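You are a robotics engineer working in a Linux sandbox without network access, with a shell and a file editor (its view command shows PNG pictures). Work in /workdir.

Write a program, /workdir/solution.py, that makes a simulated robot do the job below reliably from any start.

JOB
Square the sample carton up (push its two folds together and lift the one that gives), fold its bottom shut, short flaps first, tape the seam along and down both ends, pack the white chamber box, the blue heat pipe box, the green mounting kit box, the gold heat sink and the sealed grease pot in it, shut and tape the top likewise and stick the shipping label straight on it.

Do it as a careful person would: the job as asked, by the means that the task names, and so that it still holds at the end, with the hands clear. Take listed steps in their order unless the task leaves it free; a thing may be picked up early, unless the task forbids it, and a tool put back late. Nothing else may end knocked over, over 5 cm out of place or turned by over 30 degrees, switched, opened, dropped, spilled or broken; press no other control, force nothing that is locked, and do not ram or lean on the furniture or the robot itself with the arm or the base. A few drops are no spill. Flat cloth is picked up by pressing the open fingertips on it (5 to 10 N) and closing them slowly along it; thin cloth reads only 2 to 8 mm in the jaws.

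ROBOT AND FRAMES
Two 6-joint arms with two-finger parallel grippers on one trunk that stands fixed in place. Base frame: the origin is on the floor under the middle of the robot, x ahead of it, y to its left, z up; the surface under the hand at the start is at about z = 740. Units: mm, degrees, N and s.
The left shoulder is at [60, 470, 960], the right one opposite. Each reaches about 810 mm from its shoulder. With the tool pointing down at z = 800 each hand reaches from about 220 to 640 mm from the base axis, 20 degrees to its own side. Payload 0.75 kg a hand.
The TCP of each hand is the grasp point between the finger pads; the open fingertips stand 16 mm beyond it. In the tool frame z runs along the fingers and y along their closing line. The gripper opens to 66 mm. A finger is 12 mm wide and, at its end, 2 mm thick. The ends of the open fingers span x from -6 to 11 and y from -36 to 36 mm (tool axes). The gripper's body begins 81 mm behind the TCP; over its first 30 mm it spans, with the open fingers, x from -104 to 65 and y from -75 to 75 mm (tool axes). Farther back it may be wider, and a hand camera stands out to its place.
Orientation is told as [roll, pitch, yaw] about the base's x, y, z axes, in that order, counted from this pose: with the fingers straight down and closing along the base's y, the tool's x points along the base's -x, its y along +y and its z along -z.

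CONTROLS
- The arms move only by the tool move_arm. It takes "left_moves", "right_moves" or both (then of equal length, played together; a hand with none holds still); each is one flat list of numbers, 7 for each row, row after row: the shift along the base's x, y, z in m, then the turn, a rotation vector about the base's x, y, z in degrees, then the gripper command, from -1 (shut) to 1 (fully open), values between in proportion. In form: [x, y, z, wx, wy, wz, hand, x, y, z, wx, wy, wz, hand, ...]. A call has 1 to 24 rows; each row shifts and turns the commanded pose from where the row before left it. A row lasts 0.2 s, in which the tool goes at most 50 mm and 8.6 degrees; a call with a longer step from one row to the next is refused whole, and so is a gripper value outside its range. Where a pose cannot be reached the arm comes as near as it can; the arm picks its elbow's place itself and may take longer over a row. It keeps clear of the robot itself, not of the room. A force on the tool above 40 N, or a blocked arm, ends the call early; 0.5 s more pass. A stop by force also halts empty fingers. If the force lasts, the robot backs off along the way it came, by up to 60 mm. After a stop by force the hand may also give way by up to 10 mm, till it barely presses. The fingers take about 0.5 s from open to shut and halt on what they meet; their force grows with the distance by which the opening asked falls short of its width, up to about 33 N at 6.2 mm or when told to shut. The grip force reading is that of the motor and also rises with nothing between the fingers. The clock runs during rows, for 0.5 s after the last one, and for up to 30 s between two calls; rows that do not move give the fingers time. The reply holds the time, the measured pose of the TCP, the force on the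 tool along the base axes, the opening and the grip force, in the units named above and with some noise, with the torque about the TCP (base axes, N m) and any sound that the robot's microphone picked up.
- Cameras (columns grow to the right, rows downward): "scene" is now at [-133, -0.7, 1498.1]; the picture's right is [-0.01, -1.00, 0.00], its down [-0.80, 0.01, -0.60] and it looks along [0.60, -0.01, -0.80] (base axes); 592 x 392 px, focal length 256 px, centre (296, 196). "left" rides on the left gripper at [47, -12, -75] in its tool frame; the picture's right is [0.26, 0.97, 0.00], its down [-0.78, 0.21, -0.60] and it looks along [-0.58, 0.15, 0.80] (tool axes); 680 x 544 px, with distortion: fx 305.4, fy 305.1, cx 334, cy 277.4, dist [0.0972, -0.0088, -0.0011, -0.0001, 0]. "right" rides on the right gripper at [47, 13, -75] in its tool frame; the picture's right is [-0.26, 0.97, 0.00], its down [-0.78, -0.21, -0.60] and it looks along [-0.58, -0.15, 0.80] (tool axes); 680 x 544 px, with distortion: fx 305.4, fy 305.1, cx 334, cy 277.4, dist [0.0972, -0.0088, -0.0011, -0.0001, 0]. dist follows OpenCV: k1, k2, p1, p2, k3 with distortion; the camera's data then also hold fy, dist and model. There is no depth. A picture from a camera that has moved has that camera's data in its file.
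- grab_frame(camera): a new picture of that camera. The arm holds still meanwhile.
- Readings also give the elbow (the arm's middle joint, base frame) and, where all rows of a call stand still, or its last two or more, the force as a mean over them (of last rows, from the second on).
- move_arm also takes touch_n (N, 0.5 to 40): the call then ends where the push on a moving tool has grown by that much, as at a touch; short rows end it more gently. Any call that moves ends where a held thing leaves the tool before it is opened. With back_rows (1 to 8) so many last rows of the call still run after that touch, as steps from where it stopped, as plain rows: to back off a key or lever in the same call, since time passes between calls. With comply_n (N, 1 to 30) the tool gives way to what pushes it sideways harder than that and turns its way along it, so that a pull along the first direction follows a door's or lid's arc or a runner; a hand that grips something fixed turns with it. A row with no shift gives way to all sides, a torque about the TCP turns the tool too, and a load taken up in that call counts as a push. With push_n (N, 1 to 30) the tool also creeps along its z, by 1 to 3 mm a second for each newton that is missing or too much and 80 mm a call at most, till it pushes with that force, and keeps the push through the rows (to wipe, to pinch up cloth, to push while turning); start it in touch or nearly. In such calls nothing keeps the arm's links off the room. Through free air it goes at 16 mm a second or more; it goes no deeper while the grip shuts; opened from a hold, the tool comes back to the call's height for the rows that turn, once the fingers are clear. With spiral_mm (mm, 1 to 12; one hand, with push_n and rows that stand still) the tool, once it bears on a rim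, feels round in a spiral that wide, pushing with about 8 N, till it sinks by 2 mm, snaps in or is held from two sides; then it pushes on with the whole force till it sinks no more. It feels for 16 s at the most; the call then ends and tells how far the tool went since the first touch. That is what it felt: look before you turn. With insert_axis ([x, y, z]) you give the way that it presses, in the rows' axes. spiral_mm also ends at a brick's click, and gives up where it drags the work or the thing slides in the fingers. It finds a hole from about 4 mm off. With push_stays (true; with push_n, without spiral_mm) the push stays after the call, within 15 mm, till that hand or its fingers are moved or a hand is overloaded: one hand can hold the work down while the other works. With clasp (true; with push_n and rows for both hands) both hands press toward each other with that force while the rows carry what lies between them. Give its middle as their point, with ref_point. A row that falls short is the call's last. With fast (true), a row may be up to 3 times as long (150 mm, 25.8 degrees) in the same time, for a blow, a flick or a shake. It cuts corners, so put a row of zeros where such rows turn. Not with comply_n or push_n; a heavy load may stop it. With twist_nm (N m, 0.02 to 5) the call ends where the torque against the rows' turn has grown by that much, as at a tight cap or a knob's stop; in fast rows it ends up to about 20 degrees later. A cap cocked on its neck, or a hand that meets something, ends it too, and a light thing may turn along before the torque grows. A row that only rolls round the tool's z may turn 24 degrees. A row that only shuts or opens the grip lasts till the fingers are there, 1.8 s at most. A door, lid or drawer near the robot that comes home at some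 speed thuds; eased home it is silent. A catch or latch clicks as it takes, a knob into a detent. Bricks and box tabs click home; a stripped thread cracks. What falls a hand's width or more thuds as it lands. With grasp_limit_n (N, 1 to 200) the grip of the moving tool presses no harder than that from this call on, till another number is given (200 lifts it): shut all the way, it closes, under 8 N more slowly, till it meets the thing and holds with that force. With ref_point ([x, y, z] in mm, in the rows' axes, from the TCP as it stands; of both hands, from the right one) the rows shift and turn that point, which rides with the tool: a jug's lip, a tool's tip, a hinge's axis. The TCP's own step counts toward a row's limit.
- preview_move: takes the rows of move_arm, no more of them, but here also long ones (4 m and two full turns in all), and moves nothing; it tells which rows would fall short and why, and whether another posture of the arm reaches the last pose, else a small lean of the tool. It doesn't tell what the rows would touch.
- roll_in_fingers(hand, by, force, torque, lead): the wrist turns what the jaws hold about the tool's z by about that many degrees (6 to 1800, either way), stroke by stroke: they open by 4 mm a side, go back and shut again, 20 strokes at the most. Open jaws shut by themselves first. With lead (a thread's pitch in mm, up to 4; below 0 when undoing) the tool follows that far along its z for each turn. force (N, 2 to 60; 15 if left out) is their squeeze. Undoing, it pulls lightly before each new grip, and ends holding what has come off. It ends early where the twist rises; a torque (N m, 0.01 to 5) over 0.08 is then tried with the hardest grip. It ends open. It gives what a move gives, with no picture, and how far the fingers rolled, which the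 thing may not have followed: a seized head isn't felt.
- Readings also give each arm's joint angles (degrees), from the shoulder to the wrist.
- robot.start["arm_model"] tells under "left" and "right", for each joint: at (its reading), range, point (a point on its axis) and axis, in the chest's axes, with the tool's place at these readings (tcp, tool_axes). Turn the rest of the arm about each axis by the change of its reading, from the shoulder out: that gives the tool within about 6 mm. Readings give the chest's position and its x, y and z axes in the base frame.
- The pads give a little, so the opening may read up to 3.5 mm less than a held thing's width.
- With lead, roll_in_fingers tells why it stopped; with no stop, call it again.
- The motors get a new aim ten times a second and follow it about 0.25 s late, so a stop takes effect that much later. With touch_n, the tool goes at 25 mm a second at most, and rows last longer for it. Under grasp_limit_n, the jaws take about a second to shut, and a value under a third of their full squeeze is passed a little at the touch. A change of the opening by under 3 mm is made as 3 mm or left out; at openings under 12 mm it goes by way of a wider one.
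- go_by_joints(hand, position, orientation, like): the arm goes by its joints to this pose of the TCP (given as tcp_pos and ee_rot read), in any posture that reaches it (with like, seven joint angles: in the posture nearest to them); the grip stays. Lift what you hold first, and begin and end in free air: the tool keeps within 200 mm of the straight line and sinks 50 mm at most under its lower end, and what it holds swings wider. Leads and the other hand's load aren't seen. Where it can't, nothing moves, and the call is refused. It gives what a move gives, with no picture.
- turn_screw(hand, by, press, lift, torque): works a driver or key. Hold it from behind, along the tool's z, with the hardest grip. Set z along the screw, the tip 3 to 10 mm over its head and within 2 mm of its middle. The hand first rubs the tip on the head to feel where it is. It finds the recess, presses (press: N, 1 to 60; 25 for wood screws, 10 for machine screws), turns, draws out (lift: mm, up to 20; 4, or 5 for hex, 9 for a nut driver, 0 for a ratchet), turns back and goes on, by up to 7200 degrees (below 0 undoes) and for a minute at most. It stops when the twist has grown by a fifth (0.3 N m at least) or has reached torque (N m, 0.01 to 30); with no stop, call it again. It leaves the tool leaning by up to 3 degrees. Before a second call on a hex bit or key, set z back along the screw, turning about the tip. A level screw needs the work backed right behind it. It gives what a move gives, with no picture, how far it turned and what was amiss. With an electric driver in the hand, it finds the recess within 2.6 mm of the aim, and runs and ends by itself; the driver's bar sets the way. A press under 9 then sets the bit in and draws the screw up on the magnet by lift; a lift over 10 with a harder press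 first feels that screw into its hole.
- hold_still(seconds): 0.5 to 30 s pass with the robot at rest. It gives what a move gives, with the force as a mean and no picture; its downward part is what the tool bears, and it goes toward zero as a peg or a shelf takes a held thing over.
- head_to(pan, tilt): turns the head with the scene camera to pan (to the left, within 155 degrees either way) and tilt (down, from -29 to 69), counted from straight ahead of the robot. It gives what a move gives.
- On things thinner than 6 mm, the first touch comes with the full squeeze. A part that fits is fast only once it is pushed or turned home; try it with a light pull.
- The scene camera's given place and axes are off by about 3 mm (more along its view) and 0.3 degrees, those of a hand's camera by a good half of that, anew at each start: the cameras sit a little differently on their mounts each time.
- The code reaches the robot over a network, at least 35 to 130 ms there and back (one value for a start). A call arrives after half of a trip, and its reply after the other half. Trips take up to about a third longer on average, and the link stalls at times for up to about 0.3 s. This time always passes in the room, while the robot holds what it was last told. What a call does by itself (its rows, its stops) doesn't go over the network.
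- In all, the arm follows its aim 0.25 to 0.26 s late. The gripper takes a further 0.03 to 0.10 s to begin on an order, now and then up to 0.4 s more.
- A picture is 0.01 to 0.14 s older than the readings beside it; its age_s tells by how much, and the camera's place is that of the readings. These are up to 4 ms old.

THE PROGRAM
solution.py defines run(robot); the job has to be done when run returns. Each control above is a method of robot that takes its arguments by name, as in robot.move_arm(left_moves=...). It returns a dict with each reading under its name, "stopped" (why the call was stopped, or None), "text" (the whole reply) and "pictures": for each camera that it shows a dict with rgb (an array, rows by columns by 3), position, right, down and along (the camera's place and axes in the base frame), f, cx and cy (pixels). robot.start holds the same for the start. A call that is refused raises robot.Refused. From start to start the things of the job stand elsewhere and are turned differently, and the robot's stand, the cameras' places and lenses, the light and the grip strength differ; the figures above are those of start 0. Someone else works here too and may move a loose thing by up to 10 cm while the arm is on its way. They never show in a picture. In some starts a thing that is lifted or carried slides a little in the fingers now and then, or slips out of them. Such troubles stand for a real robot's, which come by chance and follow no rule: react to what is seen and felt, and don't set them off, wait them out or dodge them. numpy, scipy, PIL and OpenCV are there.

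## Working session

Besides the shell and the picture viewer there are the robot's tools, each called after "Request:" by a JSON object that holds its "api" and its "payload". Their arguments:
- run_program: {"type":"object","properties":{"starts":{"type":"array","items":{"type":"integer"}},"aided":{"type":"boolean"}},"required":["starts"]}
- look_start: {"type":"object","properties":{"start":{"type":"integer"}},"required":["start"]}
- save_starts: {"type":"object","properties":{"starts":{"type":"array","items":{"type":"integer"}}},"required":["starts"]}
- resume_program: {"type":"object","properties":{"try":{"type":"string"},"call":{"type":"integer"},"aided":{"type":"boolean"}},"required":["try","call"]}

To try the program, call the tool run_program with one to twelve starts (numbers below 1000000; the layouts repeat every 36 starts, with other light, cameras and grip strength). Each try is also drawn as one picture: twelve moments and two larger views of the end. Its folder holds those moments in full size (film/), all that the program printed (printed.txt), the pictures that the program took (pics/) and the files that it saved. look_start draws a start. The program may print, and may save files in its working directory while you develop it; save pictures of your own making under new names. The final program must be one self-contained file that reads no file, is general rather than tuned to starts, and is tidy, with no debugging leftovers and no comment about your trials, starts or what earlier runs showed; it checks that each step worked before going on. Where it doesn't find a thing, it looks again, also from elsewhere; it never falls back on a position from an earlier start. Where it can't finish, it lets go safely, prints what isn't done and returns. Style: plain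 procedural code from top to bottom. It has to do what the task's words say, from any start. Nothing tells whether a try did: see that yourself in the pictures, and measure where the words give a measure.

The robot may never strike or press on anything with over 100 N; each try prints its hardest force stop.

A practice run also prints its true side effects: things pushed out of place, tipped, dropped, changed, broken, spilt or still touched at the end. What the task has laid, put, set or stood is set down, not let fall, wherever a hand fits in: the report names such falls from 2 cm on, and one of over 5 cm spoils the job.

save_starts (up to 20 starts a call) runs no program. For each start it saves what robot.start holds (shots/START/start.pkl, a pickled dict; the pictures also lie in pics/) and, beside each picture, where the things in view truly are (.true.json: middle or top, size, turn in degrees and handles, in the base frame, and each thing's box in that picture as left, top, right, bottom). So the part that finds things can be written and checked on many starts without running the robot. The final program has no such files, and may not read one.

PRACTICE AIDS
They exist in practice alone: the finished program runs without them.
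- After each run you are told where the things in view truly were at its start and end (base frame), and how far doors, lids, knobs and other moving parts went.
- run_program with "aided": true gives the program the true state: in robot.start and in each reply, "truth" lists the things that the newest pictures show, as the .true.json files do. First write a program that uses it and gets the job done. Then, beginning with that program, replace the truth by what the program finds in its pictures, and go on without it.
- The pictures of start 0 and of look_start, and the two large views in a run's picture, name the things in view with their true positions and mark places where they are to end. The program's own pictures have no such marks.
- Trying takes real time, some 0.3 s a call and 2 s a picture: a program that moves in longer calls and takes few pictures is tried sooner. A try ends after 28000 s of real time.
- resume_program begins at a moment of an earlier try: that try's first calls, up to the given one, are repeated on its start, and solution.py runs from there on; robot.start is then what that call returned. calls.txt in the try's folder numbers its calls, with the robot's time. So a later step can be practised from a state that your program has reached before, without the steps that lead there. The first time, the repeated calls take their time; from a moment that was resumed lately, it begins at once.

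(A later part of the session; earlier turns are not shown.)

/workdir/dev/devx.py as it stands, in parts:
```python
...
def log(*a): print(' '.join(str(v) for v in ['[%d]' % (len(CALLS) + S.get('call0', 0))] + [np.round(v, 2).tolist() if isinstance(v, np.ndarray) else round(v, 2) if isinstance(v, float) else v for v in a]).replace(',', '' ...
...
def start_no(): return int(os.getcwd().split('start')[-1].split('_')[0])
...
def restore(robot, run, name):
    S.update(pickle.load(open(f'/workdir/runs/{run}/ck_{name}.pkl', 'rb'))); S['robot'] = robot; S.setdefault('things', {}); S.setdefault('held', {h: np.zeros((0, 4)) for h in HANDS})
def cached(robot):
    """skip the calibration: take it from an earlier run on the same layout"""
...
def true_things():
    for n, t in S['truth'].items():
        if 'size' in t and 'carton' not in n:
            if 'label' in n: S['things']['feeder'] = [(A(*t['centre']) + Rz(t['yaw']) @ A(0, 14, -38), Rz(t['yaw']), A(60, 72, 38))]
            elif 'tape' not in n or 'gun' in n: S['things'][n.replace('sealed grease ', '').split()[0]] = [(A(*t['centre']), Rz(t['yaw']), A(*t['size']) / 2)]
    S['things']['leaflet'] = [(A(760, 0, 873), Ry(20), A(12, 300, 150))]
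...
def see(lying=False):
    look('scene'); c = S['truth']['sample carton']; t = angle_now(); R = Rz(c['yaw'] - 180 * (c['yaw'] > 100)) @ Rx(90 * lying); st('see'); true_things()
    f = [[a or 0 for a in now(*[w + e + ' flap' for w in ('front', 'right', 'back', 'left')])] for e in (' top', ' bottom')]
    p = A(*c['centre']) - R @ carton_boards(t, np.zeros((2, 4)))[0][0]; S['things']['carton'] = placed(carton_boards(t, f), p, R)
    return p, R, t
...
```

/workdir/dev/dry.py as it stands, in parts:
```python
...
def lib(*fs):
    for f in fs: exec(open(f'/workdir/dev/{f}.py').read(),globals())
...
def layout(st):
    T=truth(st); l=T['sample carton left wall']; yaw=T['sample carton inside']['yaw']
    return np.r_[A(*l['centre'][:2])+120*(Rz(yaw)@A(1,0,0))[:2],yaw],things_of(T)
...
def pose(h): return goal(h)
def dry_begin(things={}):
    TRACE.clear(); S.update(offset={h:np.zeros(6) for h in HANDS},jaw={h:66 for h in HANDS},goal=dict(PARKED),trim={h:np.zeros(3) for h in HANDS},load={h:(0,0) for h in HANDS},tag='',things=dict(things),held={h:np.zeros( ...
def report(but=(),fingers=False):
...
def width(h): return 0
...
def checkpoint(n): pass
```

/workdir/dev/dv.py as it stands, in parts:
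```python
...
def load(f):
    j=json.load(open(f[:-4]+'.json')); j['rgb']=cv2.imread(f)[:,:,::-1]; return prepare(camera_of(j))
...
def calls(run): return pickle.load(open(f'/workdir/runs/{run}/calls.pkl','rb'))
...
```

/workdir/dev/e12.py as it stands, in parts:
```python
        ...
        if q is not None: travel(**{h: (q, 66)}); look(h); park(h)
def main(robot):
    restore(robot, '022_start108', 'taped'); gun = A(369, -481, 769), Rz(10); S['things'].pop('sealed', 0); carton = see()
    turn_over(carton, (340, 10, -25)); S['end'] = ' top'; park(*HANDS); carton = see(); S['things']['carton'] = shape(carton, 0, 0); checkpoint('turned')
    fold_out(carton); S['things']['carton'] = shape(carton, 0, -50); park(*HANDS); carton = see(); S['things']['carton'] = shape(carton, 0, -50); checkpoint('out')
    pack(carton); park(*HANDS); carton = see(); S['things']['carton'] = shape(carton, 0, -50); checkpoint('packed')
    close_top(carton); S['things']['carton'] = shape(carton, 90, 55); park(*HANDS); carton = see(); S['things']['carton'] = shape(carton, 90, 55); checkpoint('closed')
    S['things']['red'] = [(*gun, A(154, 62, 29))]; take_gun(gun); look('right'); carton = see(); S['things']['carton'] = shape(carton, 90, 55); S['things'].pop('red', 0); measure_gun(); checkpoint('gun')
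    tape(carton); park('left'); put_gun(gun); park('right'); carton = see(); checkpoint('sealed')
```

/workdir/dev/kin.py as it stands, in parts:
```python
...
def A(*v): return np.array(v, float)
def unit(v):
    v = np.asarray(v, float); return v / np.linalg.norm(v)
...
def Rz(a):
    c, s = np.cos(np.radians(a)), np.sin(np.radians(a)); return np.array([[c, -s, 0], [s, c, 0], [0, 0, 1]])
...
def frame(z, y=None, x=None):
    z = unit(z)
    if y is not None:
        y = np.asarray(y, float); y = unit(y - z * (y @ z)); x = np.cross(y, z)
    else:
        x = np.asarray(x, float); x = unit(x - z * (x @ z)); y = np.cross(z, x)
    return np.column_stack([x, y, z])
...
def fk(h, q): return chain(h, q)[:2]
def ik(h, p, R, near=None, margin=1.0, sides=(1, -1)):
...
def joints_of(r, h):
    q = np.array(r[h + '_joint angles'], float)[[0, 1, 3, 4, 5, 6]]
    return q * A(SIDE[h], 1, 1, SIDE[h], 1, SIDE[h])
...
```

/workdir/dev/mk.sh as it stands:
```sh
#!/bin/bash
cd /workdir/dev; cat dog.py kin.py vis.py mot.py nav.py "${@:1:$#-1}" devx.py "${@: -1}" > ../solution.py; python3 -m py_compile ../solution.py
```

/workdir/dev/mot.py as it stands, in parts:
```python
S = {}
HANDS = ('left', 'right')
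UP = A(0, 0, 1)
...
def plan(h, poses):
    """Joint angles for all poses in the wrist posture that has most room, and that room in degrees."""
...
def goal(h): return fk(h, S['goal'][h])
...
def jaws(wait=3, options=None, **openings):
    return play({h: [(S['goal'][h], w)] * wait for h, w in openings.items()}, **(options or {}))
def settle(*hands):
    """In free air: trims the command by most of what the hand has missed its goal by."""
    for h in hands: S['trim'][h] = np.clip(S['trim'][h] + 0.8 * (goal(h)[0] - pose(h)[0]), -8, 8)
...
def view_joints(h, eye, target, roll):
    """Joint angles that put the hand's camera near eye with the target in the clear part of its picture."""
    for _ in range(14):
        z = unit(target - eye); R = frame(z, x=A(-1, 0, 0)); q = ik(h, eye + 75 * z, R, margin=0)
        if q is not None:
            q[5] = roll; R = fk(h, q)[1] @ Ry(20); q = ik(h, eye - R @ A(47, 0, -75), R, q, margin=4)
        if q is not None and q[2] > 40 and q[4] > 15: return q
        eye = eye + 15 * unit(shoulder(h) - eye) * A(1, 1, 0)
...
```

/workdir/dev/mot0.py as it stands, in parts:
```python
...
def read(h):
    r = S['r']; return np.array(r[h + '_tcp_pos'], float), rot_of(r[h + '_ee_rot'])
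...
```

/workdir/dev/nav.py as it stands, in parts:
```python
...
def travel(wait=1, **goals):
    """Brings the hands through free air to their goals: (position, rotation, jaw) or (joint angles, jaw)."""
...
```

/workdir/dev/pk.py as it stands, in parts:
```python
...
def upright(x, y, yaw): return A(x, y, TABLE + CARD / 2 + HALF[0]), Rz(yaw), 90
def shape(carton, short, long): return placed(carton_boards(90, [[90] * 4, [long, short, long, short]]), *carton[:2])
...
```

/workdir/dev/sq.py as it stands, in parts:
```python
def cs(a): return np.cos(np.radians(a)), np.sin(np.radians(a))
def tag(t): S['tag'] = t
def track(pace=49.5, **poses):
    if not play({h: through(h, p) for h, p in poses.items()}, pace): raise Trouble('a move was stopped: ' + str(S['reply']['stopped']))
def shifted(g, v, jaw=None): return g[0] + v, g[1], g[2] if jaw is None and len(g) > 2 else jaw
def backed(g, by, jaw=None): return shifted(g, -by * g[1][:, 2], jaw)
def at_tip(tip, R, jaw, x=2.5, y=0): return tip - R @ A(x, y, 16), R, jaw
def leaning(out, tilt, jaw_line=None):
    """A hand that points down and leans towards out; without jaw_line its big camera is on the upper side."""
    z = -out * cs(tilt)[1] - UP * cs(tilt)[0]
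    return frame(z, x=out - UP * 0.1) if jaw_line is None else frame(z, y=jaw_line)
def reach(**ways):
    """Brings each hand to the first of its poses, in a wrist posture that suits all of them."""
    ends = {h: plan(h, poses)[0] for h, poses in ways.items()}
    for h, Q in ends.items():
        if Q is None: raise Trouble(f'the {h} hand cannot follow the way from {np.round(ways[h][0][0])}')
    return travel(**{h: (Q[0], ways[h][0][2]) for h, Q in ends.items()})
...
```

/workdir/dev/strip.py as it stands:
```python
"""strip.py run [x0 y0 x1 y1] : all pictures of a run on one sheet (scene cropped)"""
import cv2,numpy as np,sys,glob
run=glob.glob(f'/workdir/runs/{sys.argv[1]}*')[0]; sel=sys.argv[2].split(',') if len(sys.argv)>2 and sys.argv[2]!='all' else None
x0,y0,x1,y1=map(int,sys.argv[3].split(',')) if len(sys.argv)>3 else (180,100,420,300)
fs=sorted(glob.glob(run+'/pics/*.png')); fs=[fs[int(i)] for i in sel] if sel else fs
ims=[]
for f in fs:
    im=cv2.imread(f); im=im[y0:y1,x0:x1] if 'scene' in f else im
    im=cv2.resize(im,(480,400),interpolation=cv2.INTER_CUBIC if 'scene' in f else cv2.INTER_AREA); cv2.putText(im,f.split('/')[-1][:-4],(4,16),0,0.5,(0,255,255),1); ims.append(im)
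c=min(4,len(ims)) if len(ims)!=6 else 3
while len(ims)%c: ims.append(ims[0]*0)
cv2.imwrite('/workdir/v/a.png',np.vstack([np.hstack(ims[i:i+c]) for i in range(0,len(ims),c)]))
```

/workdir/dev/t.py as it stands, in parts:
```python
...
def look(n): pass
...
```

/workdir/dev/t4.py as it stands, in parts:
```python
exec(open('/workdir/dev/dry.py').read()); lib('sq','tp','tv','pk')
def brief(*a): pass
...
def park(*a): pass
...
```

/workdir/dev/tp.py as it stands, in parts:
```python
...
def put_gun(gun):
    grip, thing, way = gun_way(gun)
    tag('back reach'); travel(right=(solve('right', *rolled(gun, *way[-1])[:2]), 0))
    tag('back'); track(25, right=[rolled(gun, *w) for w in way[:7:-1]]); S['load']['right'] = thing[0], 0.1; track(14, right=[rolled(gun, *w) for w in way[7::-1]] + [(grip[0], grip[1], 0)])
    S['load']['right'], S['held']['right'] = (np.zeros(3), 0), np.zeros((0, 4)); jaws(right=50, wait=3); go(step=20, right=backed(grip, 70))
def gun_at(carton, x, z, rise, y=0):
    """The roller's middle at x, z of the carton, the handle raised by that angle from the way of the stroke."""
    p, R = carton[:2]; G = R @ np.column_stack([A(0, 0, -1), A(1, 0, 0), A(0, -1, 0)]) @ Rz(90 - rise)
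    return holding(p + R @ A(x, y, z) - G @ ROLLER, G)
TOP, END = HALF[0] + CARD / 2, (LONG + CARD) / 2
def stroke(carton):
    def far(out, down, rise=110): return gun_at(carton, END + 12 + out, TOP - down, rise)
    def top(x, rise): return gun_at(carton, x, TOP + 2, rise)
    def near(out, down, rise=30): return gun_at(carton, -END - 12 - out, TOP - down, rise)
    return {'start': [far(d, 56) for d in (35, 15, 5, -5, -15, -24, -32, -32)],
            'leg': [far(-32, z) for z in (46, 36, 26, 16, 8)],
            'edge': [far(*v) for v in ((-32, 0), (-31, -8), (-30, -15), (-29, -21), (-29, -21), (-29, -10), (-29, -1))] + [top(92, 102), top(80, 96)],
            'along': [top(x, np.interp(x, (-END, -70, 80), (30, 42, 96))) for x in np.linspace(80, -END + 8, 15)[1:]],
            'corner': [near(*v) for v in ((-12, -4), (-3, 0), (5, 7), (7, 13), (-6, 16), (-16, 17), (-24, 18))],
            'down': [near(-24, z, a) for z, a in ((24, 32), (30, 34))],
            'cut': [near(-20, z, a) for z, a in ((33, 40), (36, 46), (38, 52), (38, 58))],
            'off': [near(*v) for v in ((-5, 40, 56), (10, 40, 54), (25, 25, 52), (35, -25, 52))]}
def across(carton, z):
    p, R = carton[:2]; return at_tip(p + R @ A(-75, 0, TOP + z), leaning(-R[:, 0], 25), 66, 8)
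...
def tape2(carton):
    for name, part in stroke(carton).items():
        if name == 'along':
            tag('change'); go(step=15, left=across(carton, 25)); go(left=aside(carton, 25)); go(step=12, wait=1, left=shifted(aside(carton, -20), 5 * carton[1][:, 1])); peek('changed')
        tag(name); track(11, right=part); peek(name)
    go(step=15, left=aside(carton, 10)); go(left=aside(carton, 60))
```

```bash
cd /workdir/dev; python3 - <<'E'
s=open('tp.py').read()
a=s.index("def stroke(carton):"); b=s.index("def across(")
s=s[:a]+'''def stroke(carton):
    def far(out, down, rise=110): return gun_at(carton, END + 4 + out, TOP - down, rise)
    def top(x, rise): return gun_at(carton, x - 8, TOP + 2, rise)
    def near(out, down, rise=30): return gun_at(carton, -END - 18 - out, TOP - down, rise)
    return {'start': [far(*v) for v in ((40, 60), (20, 60), (8, 60), (-2, 57), (-11, 53), (-19, 49), (-27, 45))],
            'leg': [far(-27, z) for z in (36, 26, 16, 8)],
            'edge': [far(*v) for v in ((-27, 0), (-26, -8), (-25, -15), (-24, -21), (-24, -21), (-24, -10), (-24, -1))] + [top(96, 102), top(85, 96)],
            'along': [top(x, np.interp(x, (-END, -70, 85), (30, 42, 96))) for x in np.linspace(85, -END + 8, 15)[1:]],
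            'corner': [near(*v) for v in ((-8, -3), (2, -3), (11, -2), (14, 4), (5, 7), (-5, 9), (-14, 11), (-22, 13))],
            'down': [near(-24, z, a) for z, a in ((20, 32), (27, 34))],
            'cut': [near(-20, z, a) for z, a in ((31, 40), (35, 46), (38, 52), (40, 58))],
            'off': [near(*v) for v in ((-5, 42, 56), (10, 42, 54), (25, 25, 52), (35, -25, 52))]}
'''+s[b:]
open('tp.py','w').write(s)
E
cat > lb.py <<'E'
def label_hand(edge, inward, tilt, jaw, side=1):
    """The hand whose fingers, one above the other, reach 13 mm over the label's edge."""
    z = inward * cs(tilt)[0] - UP * cs(tilt)[1]
    return edge + 13 * inward - 16 * z, frame(z, x=side * np.cross(inward, UP)), jaw
def take_label(label):
    p, R = label; y = R[:, 1]; edge = p - 38 * y
    grip = label_hand(edge, y, 14, 30, SIDE_L)
    tag('label reach'); travel(right=(ik('right', *backed(grip, 50)[:2], sides=[-1]), 30)); settle('right')
    tag('label'); track(15, right=[backed(grip, 25)] * 2); settle('right'); track(10, right=[grip] * 2); note('at label', 'right'); jaws(right=0, wait=4); note('shut')
    track(8, right=[shifted(grip, -y * u + UP * v, 0) for u, v in ((8, 3), (20, 6))]); note('pulled')
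    track(12, right=[shifted(grip, -y * u + UP * v, 0) for u, v in ((45, 10), (70, 25), (90, 70))]); note('taken', 'right', 'scene')
SIDE_L = 1
def stick_label(carton):
    p, R = carton[:2]; e, a = R[:, 0], R[:, 1]; edge = p - 81 * a + TOP * UP
    def held(z, tilt, jaw=0, back=0): return label_hand(edge + z * UP - back * a, a, tilt, jaw, SIDE_L)
    def thumb(x, y, z): return at_tip(p + R @ A(x, y, TOP + z), leaning(a, 30), 0, 8)
    tag('stick reach'); travel(right=(ik('right', *held(60, 10)[:2], sides=[-1]), 0)); settle('right'); track(10, right=[held(35, 10)] * 2); settle('right'); note('over', 'scene'); checkpoint('over')
    for z in (20, 10, 3): track(8, right=[held(z, 10)] * 2); note(f'z {z}')
    tag('thumb reach'); reach(left=[thumb(0, -28, 50)]); settle('left')
    tag('thumb'); track(10, left=[thumb(0, -28, 10), thumb(0, -26, -12), thumb(0, -26, -12)]); note('pressed', 'left', 'scene')
    jaws(right=12); note('opened'); track(8, right=[held(3, 10, 12, 15), held(3, 10, 12, 30)]); note('out', 'scene'); track(20, right=[held(30, 10, 30, 70)]); track(20, left=[thumb(0, -28, 15)]); note('up', 'left', 'scene')
    for y in (-20, -43, -66):
        track(20, left=[thumb(-48, y, 12), thumb(-48, y + 2, -10)] + [thumb(x, y + 2, -10) for x in (-16, 16, 48)] + [thumb(48, y, 12)]); note(f'wiped {y}')
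    track(left=[thumb(48, -66, 60)])
E
python3 - <<'E'
s=open('/workdir/dev/e12.py').read()
s=s[:s.index('def main')]+'''def note(t, *cams):
    for c in cams: look(c)
    l = S['truth'].get('shipping label', {}); brief(f"{t} {[l.get(k) for k in ('centre', 'yaw', 'tilt', 'size')]} w {width('right')} tcp {pose('right')[0].round()}", *HANDS)
def inspect(carton):
    p, R = carton[:2]
    for h, eye, at in (('right', (250, -110, 150), (120, 0, 20)),):
        q = view_joints(h, p + R @ A(*eye), p + R @ A(*at), 0)
        if q is not None: travel(**{h: (q, 66)}); look(h); park(h)
def main(robot):
    restore(robot, '023_start108', 'ready'); gun = A(369, -481, 769), Rz(10); carton = upright(350.5, 14, -23)
    tape2(carton); park('left'); put_gun(gun); park('right'); carton = see(); S['things']['carton'] = shape(carton, 90, 90); inspect(carton); checkpoint('sealed')
    l = S['truth']['shipping label']; take_label((A(605, -424, 815), Rz(-77))); checkpoint('label'); stick_label(carton); park(*HANDS); note('end', 'scene')
'''
open('/workdir/dev/e13.py','w').write(s)
E
cat > t5.py <<'E'
exec(open('/workdir/dev/dry.py').read()); lib('sq','tp','tv','pk','lb')
def brief(*a): pass
def note(*a): pass
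for SIDE_L in (1,-1):
  flat,B=layout(0); dry_begin({k:B[k] for k in ('feeder','leaflet')}); u=upright(350,14,-23); S['things']['carton']=shape(u,90,90); S['things']['red']=[(A(369,-481,769),Rz(10),A(154,62,29))]
  try: take_label((A(605,-424,815),Rz(-77))); stick_label(u)
  except Trouble as e: print(e)
  report()
E
python3 t5.py
```

```text
label reach n17 | l [-20 -25 115 0 75 -20] q5>75 q3>115 dq0 robot 212 table 305 | r [-4 34 136 -18 -66 -87] q5>16 q3>115 dq34 red -23 table 35 gap 603
label      n13 | l [-20 -25 115 0 75 -20] q5>75 q3>115 dq0 robot 212 table 305 | r [-7 18 146 -22 -62 -84] q5>61 q3>125 dq12 red -35 table 23 gap 713
stick reach n20 | l [-20 -25 115 0 75 -20] q5>75 q3>115 dq0 robot 212 table 305 | r [51 34 132 -17 -66 -86] q5>57 q3>132 dq5 robot 15 red 35 gap 408
thumb reach n17 | l [-51 34 74 -30 61 75] q5>61 q3>74 dq6 carton 101 robot 179 | r [51 34 132 -17 -66 -86] q5>66 q3>132 dq0 robot 15 table 48 gap 55
thumb      n29 | l [-52 48 45 -27 73 66] q5>48 q3>45 dq27 carton 39 robot 101 | r [47 24 147 -21 -72 -87] q5>66 q3>132 dq9 robot 11 table 48 gap 28
label reach n14 | l [-20 -25 115 0 75 -20] q5>75 q3>115 dq0 robot 212 table 305 | r [-4 34 136 -18 -66 93] q5>14 q3>116 dq30 red -23 table 35 gap 605
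label      n13 | l [-20 -25 115 0 75 -20] q5>75 q3>115 dq0 robot 212 table 305 | r [-7 18 146 -22 -62 96] q5>61 q3>125 dq12 red -35 table 23 gap 743
stick reach n20 | l [-20 -25 115 0 75 -20] q5>75 q3>115 dq0 robot 212 table 305 | r [51 34 132 -17 -66 94] q5>57 q3>132 dq5 red 35 robot 45 gap 406
thumb reach n17 | l [-51 34 74 -30 61 75] q5>61 q3>74 dq6 carton 101 robot 179 | r [51 34 132 -17 -66 94] q5>66 q3>132 dq0 robot 45 table 48 gap 55
thumb      n29 | l [-52 48 45 -27 73 66] q5>48 q3>45 dq27 carton 39 robot 101 | r [47 24 147 -21 -72 93] q5>66 q3>132 dq9 robot 34 table 48 gap 28
```

```bash
cd /workdir/dev; python3 - <<'E'
s=open('lb.py').read()
s=s.replace("label_hand(edge, y, 14, 30, SIDE_L)","label_hand(edge, y, 40, 26, SIDE_L)").replace("SIDE_L = 1","SIDE_L = -1")
s=s.replace("    tag('stick reach');","    l = S['truth'].get('shipping label', {}); T = 10 if l.get('tilt', 40) > 20 else 38\n    tag('stick reach');")
s=s.replace("def held(z, tilt, jaw=0, back=0): return label_hand(edge + z * UP - back * a, a, tilt, jaw, SIDE_L)","def held(z, tilt, jaw=0, back=0): return label_hand(edge + z * UP - back * a, a, T, jaw, SIDE_L)")
open('lb.py','w').write(s)
E
sed -i "s/^def note(\*a): pass/def note(*a): pass\nS['truth']={}/; s/for SIDE_L in (1,-1)/for SIDE_L in (-1,)/" t5.py; python3 t5.py; ./mk.sh sq.py tp.py tv.py pk.py lb.py e13.py
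```

```text
label reach n13 | l [-20 -25 115 0 75 -20] q5>75 q3>115 dq0 robot 212 table 305 | r [-1 17 127 -39 -17 119] q5>14 q3>116 dq33 red 55 feeder 110 gap 608
label      n13 | l [-20 -25 115 0 75 -20] q5>75 q3>115 dq0 robot 212 table 305 | r [-4 4 136 -54 -16 133] q5>16 q3>118 dq20 red 22 feeder 60 gap 736
stick reach n20 | l [-20 -25 115 0 75 -20] q5>75 q3>115 dq0 robot 212 table 305 | r [51 34 132 -17 -66 94] q5>16 q3>132 dq5 robot 45 table 48 gap 406
thumb reach n17 | l [-51 34 74 -30 61 75] q5>61 q3>74 dq6 carton 101 robot 179 | r [51 34 132 -17 -66 94] q5>66 q3>132 dq0 robot 45 table 48 gap 55
thumb      n29 | l [-52 48 45 -27 73 66] q5>48 q3>45 dq27 carton 39 robot 101 | r [47 24 147 -21 -72 93] q5>66 q3>132 dq9 robot 34 table 48 gap 28
```

```bash
cd /workdir/dev; sed -i 's/label_hand(edge, y, 40, 26, SIDE_L)/label_hand(edge, y, 32, 26, SIDE_L)/; s/T = 10 if l.get(.tilt., 40) > 20 else 38/T = 12 if l.get("tilt", 40) > 16 else 30/' lb.py; python3 t5.py | head -2; ./mk.sh sq.py tp.py tv.py pk.py lb.py e13.py
```

```text
label reach n13 | l [-20 -25 115 0 75 -20] q5>75 q3>115 dq0 robot 212 table 305 | r [-2 20 132 -25 -31 103] q5>14 q3>116 dq30 red 31 table 89 gap 607
label      n13 | l [-20 -25 115 0 75 -20] q5>75 q3>115 dq0 robot 212 table 305 | r [-5 6 141 -33 -28 111] q5>28 q3>122 dq12 red 5 feeder 57 gap 739
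```

Request:
{"api": "resume_program", "payload": {"try": "023_start108", "call": 197, "aided": true}}

```text
start 108: the program ran to its end; ended at 547 s after 33 calls; force stops 1, the hardest at 40 N; side effects: sample label is still touched; picture: runs/024_start108/film.png
truly, at the start (base frame, mm): sample carton middle [404.0, -34.0, 742.0], turned -72.0 degrees; white chamber box middle [250.0, 243.0, 754.0], turned -126.0 degrees; sample carton inside top [362.0, -47.0, 828.0], turned -72.0 degrees; blue heat pipe box middle [433.0, 216.0, 753.0], turned -177.0 degrees; green mounting kit box middle [607.0, -48.0, 755.0], turned -88.0 degrees; gold heat sink middle [363.0, 372.0, 755.0], turned -146.0 degrees; sealed grease pot middle [579.0, 124.0, 757.0], turned -157.0 degrees; shipping label middle [605.0, -424.0, 815.0], turned -77.0 degrees; sample carton back bottom flap middle [367.0, -224.0, 752.0], turned to 0.0 degrees (shut 90.0, open 0.0); sample carton front bottom flap middle [315.0, -62.0, 742.0], turned to 0.0 degrees (shut 90.0, open 0.0); sample carton left bottom flap middle [308.0, -28.0, 749.0], turned to 0.0 degrees (shut 90.0, open 0.0); sample carton back wall middle [456.0, -195.0, 752.0], turned to 178.0 degrees (shut 90.0, open 0.0); sample carton left wall middle [394.0, 0.0, 749.0], turned to 2.0 degrees (shut 90.0, open 0.0); sample carton back top flap middle [546.0, -167.0, 752.0], turned to 0.0 degrees (shut 90.0, open 0.0); sample carton front top flap middle [494.0, -5.0, 742.0], turned to 0.0 degrees (shut 90.0, open 0.0); sample carton left top flap middle [479.0, 27.0, 749.0], turned to 0.0 degrees (shut 90.0, open 0.0)
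truly, at the end (base frame, mm): sample carton middle [317.0, -67.0, 792.0], turned 157.0 degrees; blue heat pipe box middle [350.0, -1.0, 789.0], turned -23.0 degrees; green mounting kit box middle [406.0, 32.0, 762.0], turned -112.0 degrees; gold heat sink middle [374.0, -40.0, 762.0], turned -113.0 degrees; sealed grease pot middle [340.0, 71.0, 764.0], turned -13.0 degrees; shipping label middle [605.0, -424.0, 815.0], turned -77.0 degrees; label feeder middle [631.0, -418.0, 777.0], turned -77.0 degrees; red tape gun middle [380.0, -490.0, 769.0], turned 9.0 degrees; sample carton back top flap middle [367.0, 54.0, 843.0], turned to 90.3 degrees (shut 90.0, open 0.0); sample carton right top flap middle [278.0, 44.0, 839.0], turned to 90.0 degrees (shut 90.0, open 0.0); sample carton right wall middle [238.0, 61.0, 792.0], turned to 89.7 degrees (shut 90.0, open 0.0)
truly, parts that move: sample carton back bottom flap turns from 90 (shut) to 0 (open) degrees: 0 at the start, 0 to 90.3 on the way, 90 at the end; sample carton front bottom flap turns from 90 (shut) to 0 (open) degrees: 0 at the start, 0 to 90.2 on the way, 90 at the end; sample carton left bottom flap turns from 90 (shut) to 0 (open) degrees: 0 at the start, 0 to 90 on the way, 89.7 at the end; sample carton back wall turns from 90 (shut) to 0 (open) degrees: 178 at the start, 90.3 to 178 on the way, 90.3 at the end; sample carton left wall turns from 90 (shut) to 0 (open) degrees: 2 at the start, 2 to 89.7 on the way, 89.7 at the end; sample carton back top flap turns from 90 (shut) to 0 (open) degrees: 0 at the start, -80.9 to 90.3 on the way, 90.3 at the end; sample carton front top flap turns from 90 (shut) to 0 (open) degrees: 0 at the start, -81.6 to 90.3 on the way, 90.2 at the end; sample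 carton left top flap turns from 90 (shut) to 0 (open) degrees: 0 at the start, -2 to 113.7 on the way, 90 at the end
TROUBLE a move was stopped: stopped in row 4 (right hand): the force on the tool passed its limit at 40 N (the readings are from after the stop); the commanded pose is now the measured one
```

```bash
cd /workdir; cat runs/024*/log.txt | cut -c1-190; python3 dev/gunlog.py 024 197 208; python3 dev/strip.py 024 all 200,80,440,280
```

```text
[198] TEXT heard: rip
[198] start M -0.94 w 22.6 ang 89.6 C [317 -66 792] 157 90 [90 90 90 90.3] l [-1 -5 17] [-6 5 26] r [11 -11 0] [15 3 -12]
[199] TEXT heard: snap rip
[199] leg M -0.79 w 22.6 ang 89.6 C [317 -66 792] 157 90 [90 90 90 90.3] l [-1 -5 17] [-5 6 24] r [8 -7 0] [4 -1 -13]
[200] TEXT heard: rip rip rip
[200] edge M 0.19 w 21.7 ang 89.6 C [317 -66 792] 157 90 [90 90 90.3 90.3] l [-1 -5 17] [-6 4 24] r [4 -3 10] [10 6 -6]
[203] changed M 0.18 w 21.7 ang 89.6 C [317 -66 792] 157 90 [90 90 90.2 90.3] l [0 -2 19] [-3 8 23] r [2 -2 11] [7 4 -6]
[204] TEXT heard: rip rip rip
[205] TEXT heard: rip rip
[205] along M -0.66 w 21.7 ang 89.6 C [317 -66 792] 157 90 [90 90 90.2 90.3] l [0 -2 19] [-5 8 24] r [4 -2 13] [2 -8 6]
[206] TEXT heard: rip
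[206] corner M 0.87 w 22.6 ang 89.6 C [317 -67 792] 157 90 [90 90 90.2 90.3] l [1 -2 19] [-4 7 22] r [-7 -2 2] [-6 12 -12]
[207] TEXT heard: rip
[207] down M 0.77 w 22.6 ang 89.6 C [317 -67 792] 157 90 [90 90 90.2 90.3] l [1 -2 19] [-5 7 23] r [-6 -3 2] [-5 3 1]
[208] TEXT heard: snap
[208] cut M 0.54 w 22.6 ang 89.7 C [317 -67 792] 157 90 [90 90 90.2 90.3] l [1 -2 19] [-5 7 24] r [-3 -2 7] [-2 10 -9]
[209] off M 0.24 w 22.2 ang 89.7 C [317 -67 792] 157 90 [90 90 90.2 90.3] l [1 -2 19] [-5 8 23] r [3 -3 0] [0 1 -12]
[222] see ang 89.7 C [317 -67 792] 157 90 [90 90 90.2 90.3] l [-4 2 -2] [3 -1 0] r [-1 1 -1] [2 0 -5]
[225] CHECKPOINT sealed 024_start108 225
[230] STOP stopped in row 4 (right hand): the force on the tool passed its limit at 40 N (the readings are from after the stop); the commanded pose is now the measured one
[230] TROUBLE a move was stopped: stopped in row 4 (right hand): the force on the tool passed its limit at 40 N (the readings are from after the stop); the commanded pose is now the measured
198 rise 103 hand 108 goal 110 lat -0 roller [133. 167. -57.] hand [200. 173. 177.] err [14. -6. -0.] grip [-50. -27.  -7.] 22.6 90 159.0
199 rise 101 hand 107 goal 110 lat 1 roller [134. 170. -22.] hand [196. 176. 215.] err [10. -3.  1.] grip [-51. -28.  -6.] 22.6 91 153.0
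200 rise 99 hand 97 goal 96 lat -1 roller [ 71. 171.  12.] hand [124. 178. 250.] err [ 4. -1. 10.] grip [-50. -27.  -7.] 21.7 89 162.0
201 rise 99 hand 97 goal 96 lat -1 roller [ 70. 172.  12.] hand [123. 178. 250.] err [ 3. -1. 10.] grip [-51. -28.  -7.] 21.7 89 162.0
202 rise 99 hand 97 goal 96 lat -1 roller [ 69. 171.  13.] hand [123. 178. 250.] err [ 2. -1. 10.] grip [-50. -27.  -7.] 21.7 89 161.0
203 rise 99 hand 97 goal 96 lat -1 roller [ 69. 171.  13.] hand [123. 177. 250.] err [ 2. -2. 10.] grip [-50. -27.  -6.] 21.7 89 161.0
204 rise 57 hand 57 goal 32 lat -1 roller [-23. 173.  11.] hand [-107.  177.  242.] err [163.  -2.  67.] grip [-54. -24.  -4.] 21.7 90 -24.0
205 rise 30 hand 30 goal 32 lat -1 roller [-110.  174.   10.] hand [-265.  179.  188.] err [ 5. -0. 13.] grip [-56. -21.  -4.] 21.7 89 -24.0
206 rise 37 hand 33 goal 30 lat -2 roller [-136.  171.  -38.] hand [-275.  175.  158.] err [-5. -5.  3.] grip [-56. -21.  -4.] 22.6 88 -26.0
207 rise 42 hand 36 goal 34 lat -2 roller [-138.  171.  -53.] hand [-264.  175.  154.] err [-5. -5.  2.] grip [-56. -22.  -5.] 22.6 88 -26.0
208 rise 66 hand 60 goal 58 lat -3 roller [-147.  171.  -48.] hand [-202.  176.  192.] err [-2. -4.  7.] grip [-53. -24.  -5.] 22.6 88 -29.0
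209 rise 58 hand 53 goal 52 lat 2 roller [-186.  177.    9.] hand [-269.  178.  241.] err [ 4. -2. -1.] grip [-55. -26.  -1.] 22.2 91 -19.0
210 rise 57 hand 53 goal 52 lat 2 roller [-185.  177.    9.] hand [-269.  178.  241.] err [ 4. -2.  0.] grip [-56. -25.  -1.] 22.2 90 -20.0
```

View /workdir/v/a.png

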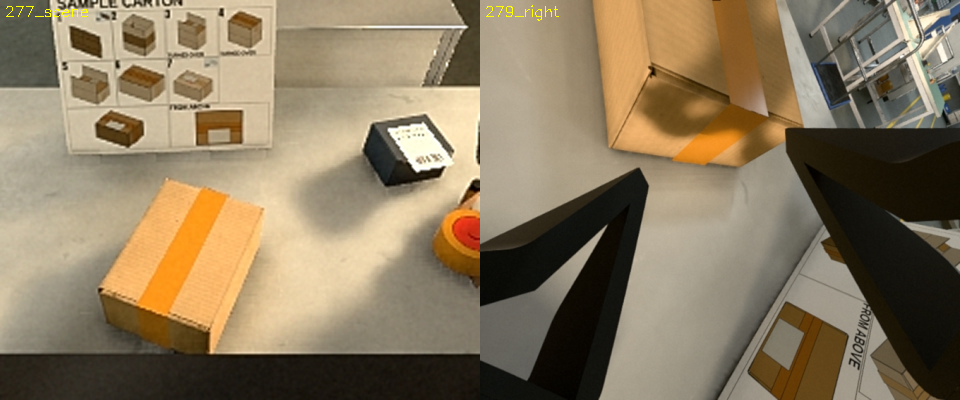

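```bash
cd /workdir
python3 - <<'E'
exec(open('/workdir/dev/dv.py').read())
C=calls('024_start108'); R=Rz(-77); c=A(605,-424,815)
for i,(n,kw,r,st) in enumerate(C[-6:]):
    if 'right_tcp_pos' in r:
        q=joints_of(r,'right')+st['offset']['right']; p,T=fk('right',q); g,G=fk('right',st['goal']['right'])
        print(n,len(kw.get('right_moves',[]))//7,(R.T@(p-c)).round(),(R.T@(g-c)).round(),q.round(),r['right_force'],r['right_width'])
print([t for t in C[-1][2]['truth'] if 'label' in t['name']])
import json
for s in (0,1,3):
    print([t for t in json.load(open(f'/workdir/shots/{s}/pics/000_scene.true.json'))['things'] if 'label' in t['name']])
E
ls runs/024_start108/film
```

```text
move_arm 11 [-113. -265.  246.] [-112. -265.  249.] [ 20. -25. 115.  -0.  75.  21.] [7.7, 1.9, 4.7] 65.7
move_arm 8 [ -23. -109.  116.] [ -23. -105.  119.] [  7.   1. 125. -12.  15.  65.] [0.0, 0.6, 3.9] 29.8
go_by_joints 0 [ -2. -82.  58.] [ -23. -105.  119.] [  1.  14. 129. -22. -16.  91.] [1.6, 0.0, 4.7] 29.8
move_arm 4 [ -1. -83.  32.] [  0. -81.  35.] [ -2.  21. 132. -25. -31. 103.] [1.1, 0.9, 4.7] 29.8
move_arm 4 [ -0. -57.  24.] [  0. -60.  22.] [ -1.  25. 126. -23. -30. 103.] [-6.1, -1.1, 4.7] 25.6
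move_arm 4 [  1. -45.  24.] [  0. -39.   8.] [ -0.  26. 124. -23. -30. 103.] [9.2, 1.1, -0.3] 25.1
[{'name': 'shipping label', 'centre': [605.0, -424.0, 815.0], 'size': [76.0, 114.0, 0.0], 'yaw': -77.0, 'tilt': 0, 'foot_top_z': [814.0, 816.0]}, {'name': 'label feeder', 'centre': [631.0, -418.0, 777.0], 'size': [120.0, 118.0, 75.0], 'yaw': -77.0, 'tilt': 0, 'foot_top_z': [740.0, 815.0]}]
[{'name': 'shipping label', 'centre': [605.0, -424.0, 815.0], 'size': [76.0, 114.0, 0.0], 'yaw': -77.0, 'tilt': 0, 'foot_top_z': [814.0, 816.0], 'box': [388, 138, 419, 161]}]
[{'name': 'shipping label', 'centre': [689.0, -315.0, 815.0], 'size': [76.0, 114.0, 0.0], 'yaw': -78.0, 'tilt': 0, 'foot_top_z': [814.0, 816.0], 'box': [387, 120, 413, 135]}]
[{'name': 'shipping label', 'centre': [738.0, -257.0, 815.0], 'size': [76.0, 114.0, 0.0], 'yaw': -119.0, 'tilt': 0, 'foot_top_z': [814.0, 816.0], 'box': [365, 183, 378, 192]}]
00_190s.png
01_214s.png
02_244s.png
03_257s.png
04_286s.png
05_321s.png
06_357s.png
07_400s.png
08_448s.png
09_472s.png
10_525s.png
11_547s.png
```

View /workdir/runs/024_start108/film.png

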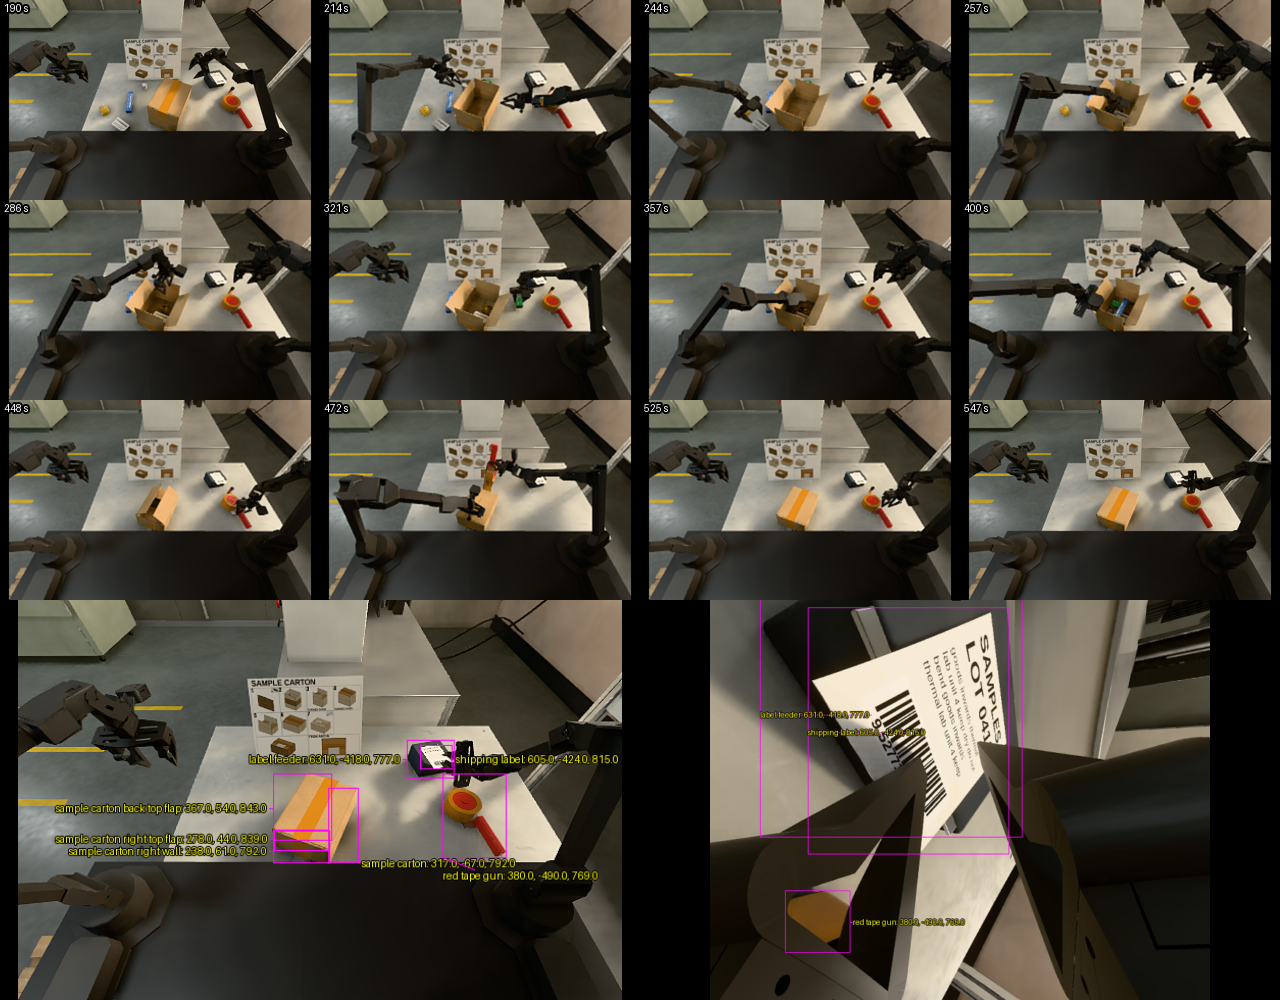

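```bash
cd /workdir/dev; cat > e14.py <<'E'
WATCH = 600
def note(t, *cams):
    for c in cams: look(c)
    l = S['truth'].get('shipping label', {}); p, R = pose('right'); brief(f"{t} {[l.get(k) for k in ('centre', 'yaw', 'tilt', 'foot_top_z')]} w {width('right')} tcp {p.round()} rel {(R.T @ (A(*l.get('centre', p)) - p)).round()}", 'right')
def corner_hand(p, R, turn, tilt, jaw, side=-1):
    d = R @ Rz(turn) @ A(0, 1, 0); z = d * cs(tilt)[0] - UP * cs(tilt)[1]
    return p + R @ A(27 * np.sign(turn), -45, 0) - 16 * z, frame(z, x=side * np.cross(d, UP)), jaw
def main(robot):
    cached(robot); look('scene'); true_things(); l = S['truth']['shipping label']; p, R = A(*l['centre']), Rz(l['yaw']); y = R[:, 1]
    turn, tilt = {0: (0, 32), 36: (-50, 14), 72: (-50, 30)}[start_no()]
    grip = corner_hand(p, R, turn, tilt, 26); d = unit(grip[1][:, 2] * A(1, 1, 0)); pre = shifted(grip, -40 * d)
    Q = plan('right', [pre, grip])[0]; log(Q[0], Q[1]); travel(right=(Q[0], 26)); settle('right')
    travel(left=(view_joints('left', p + A(-130, 330, 130), p, 0), 66))
    track(15, right=[shifted(grip, -28 * d)] * 2); settle('right'); track(10, right=[grip] * 2); note('at', 'right'); jaws(right=0, wait=4); note('shut', 'right')
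    for u, v in ((6, 1), (20, 3), (50, 6), (85, 15), (95, 60)): track(8, right=[shifted(grip, -y * u + UP * v, 0)] * 2); note(f'pull {u}')
    note('taken', 'right', 'left')
    jaws(right=20, wait=5); note('opened', 'right'); track(20, right=[shifted(goal('right'), 40 * UP, 20)] * 3); note('lifted', 'right')
E
./mk.sh sq.py e14.py
```

```text
(no output)
```

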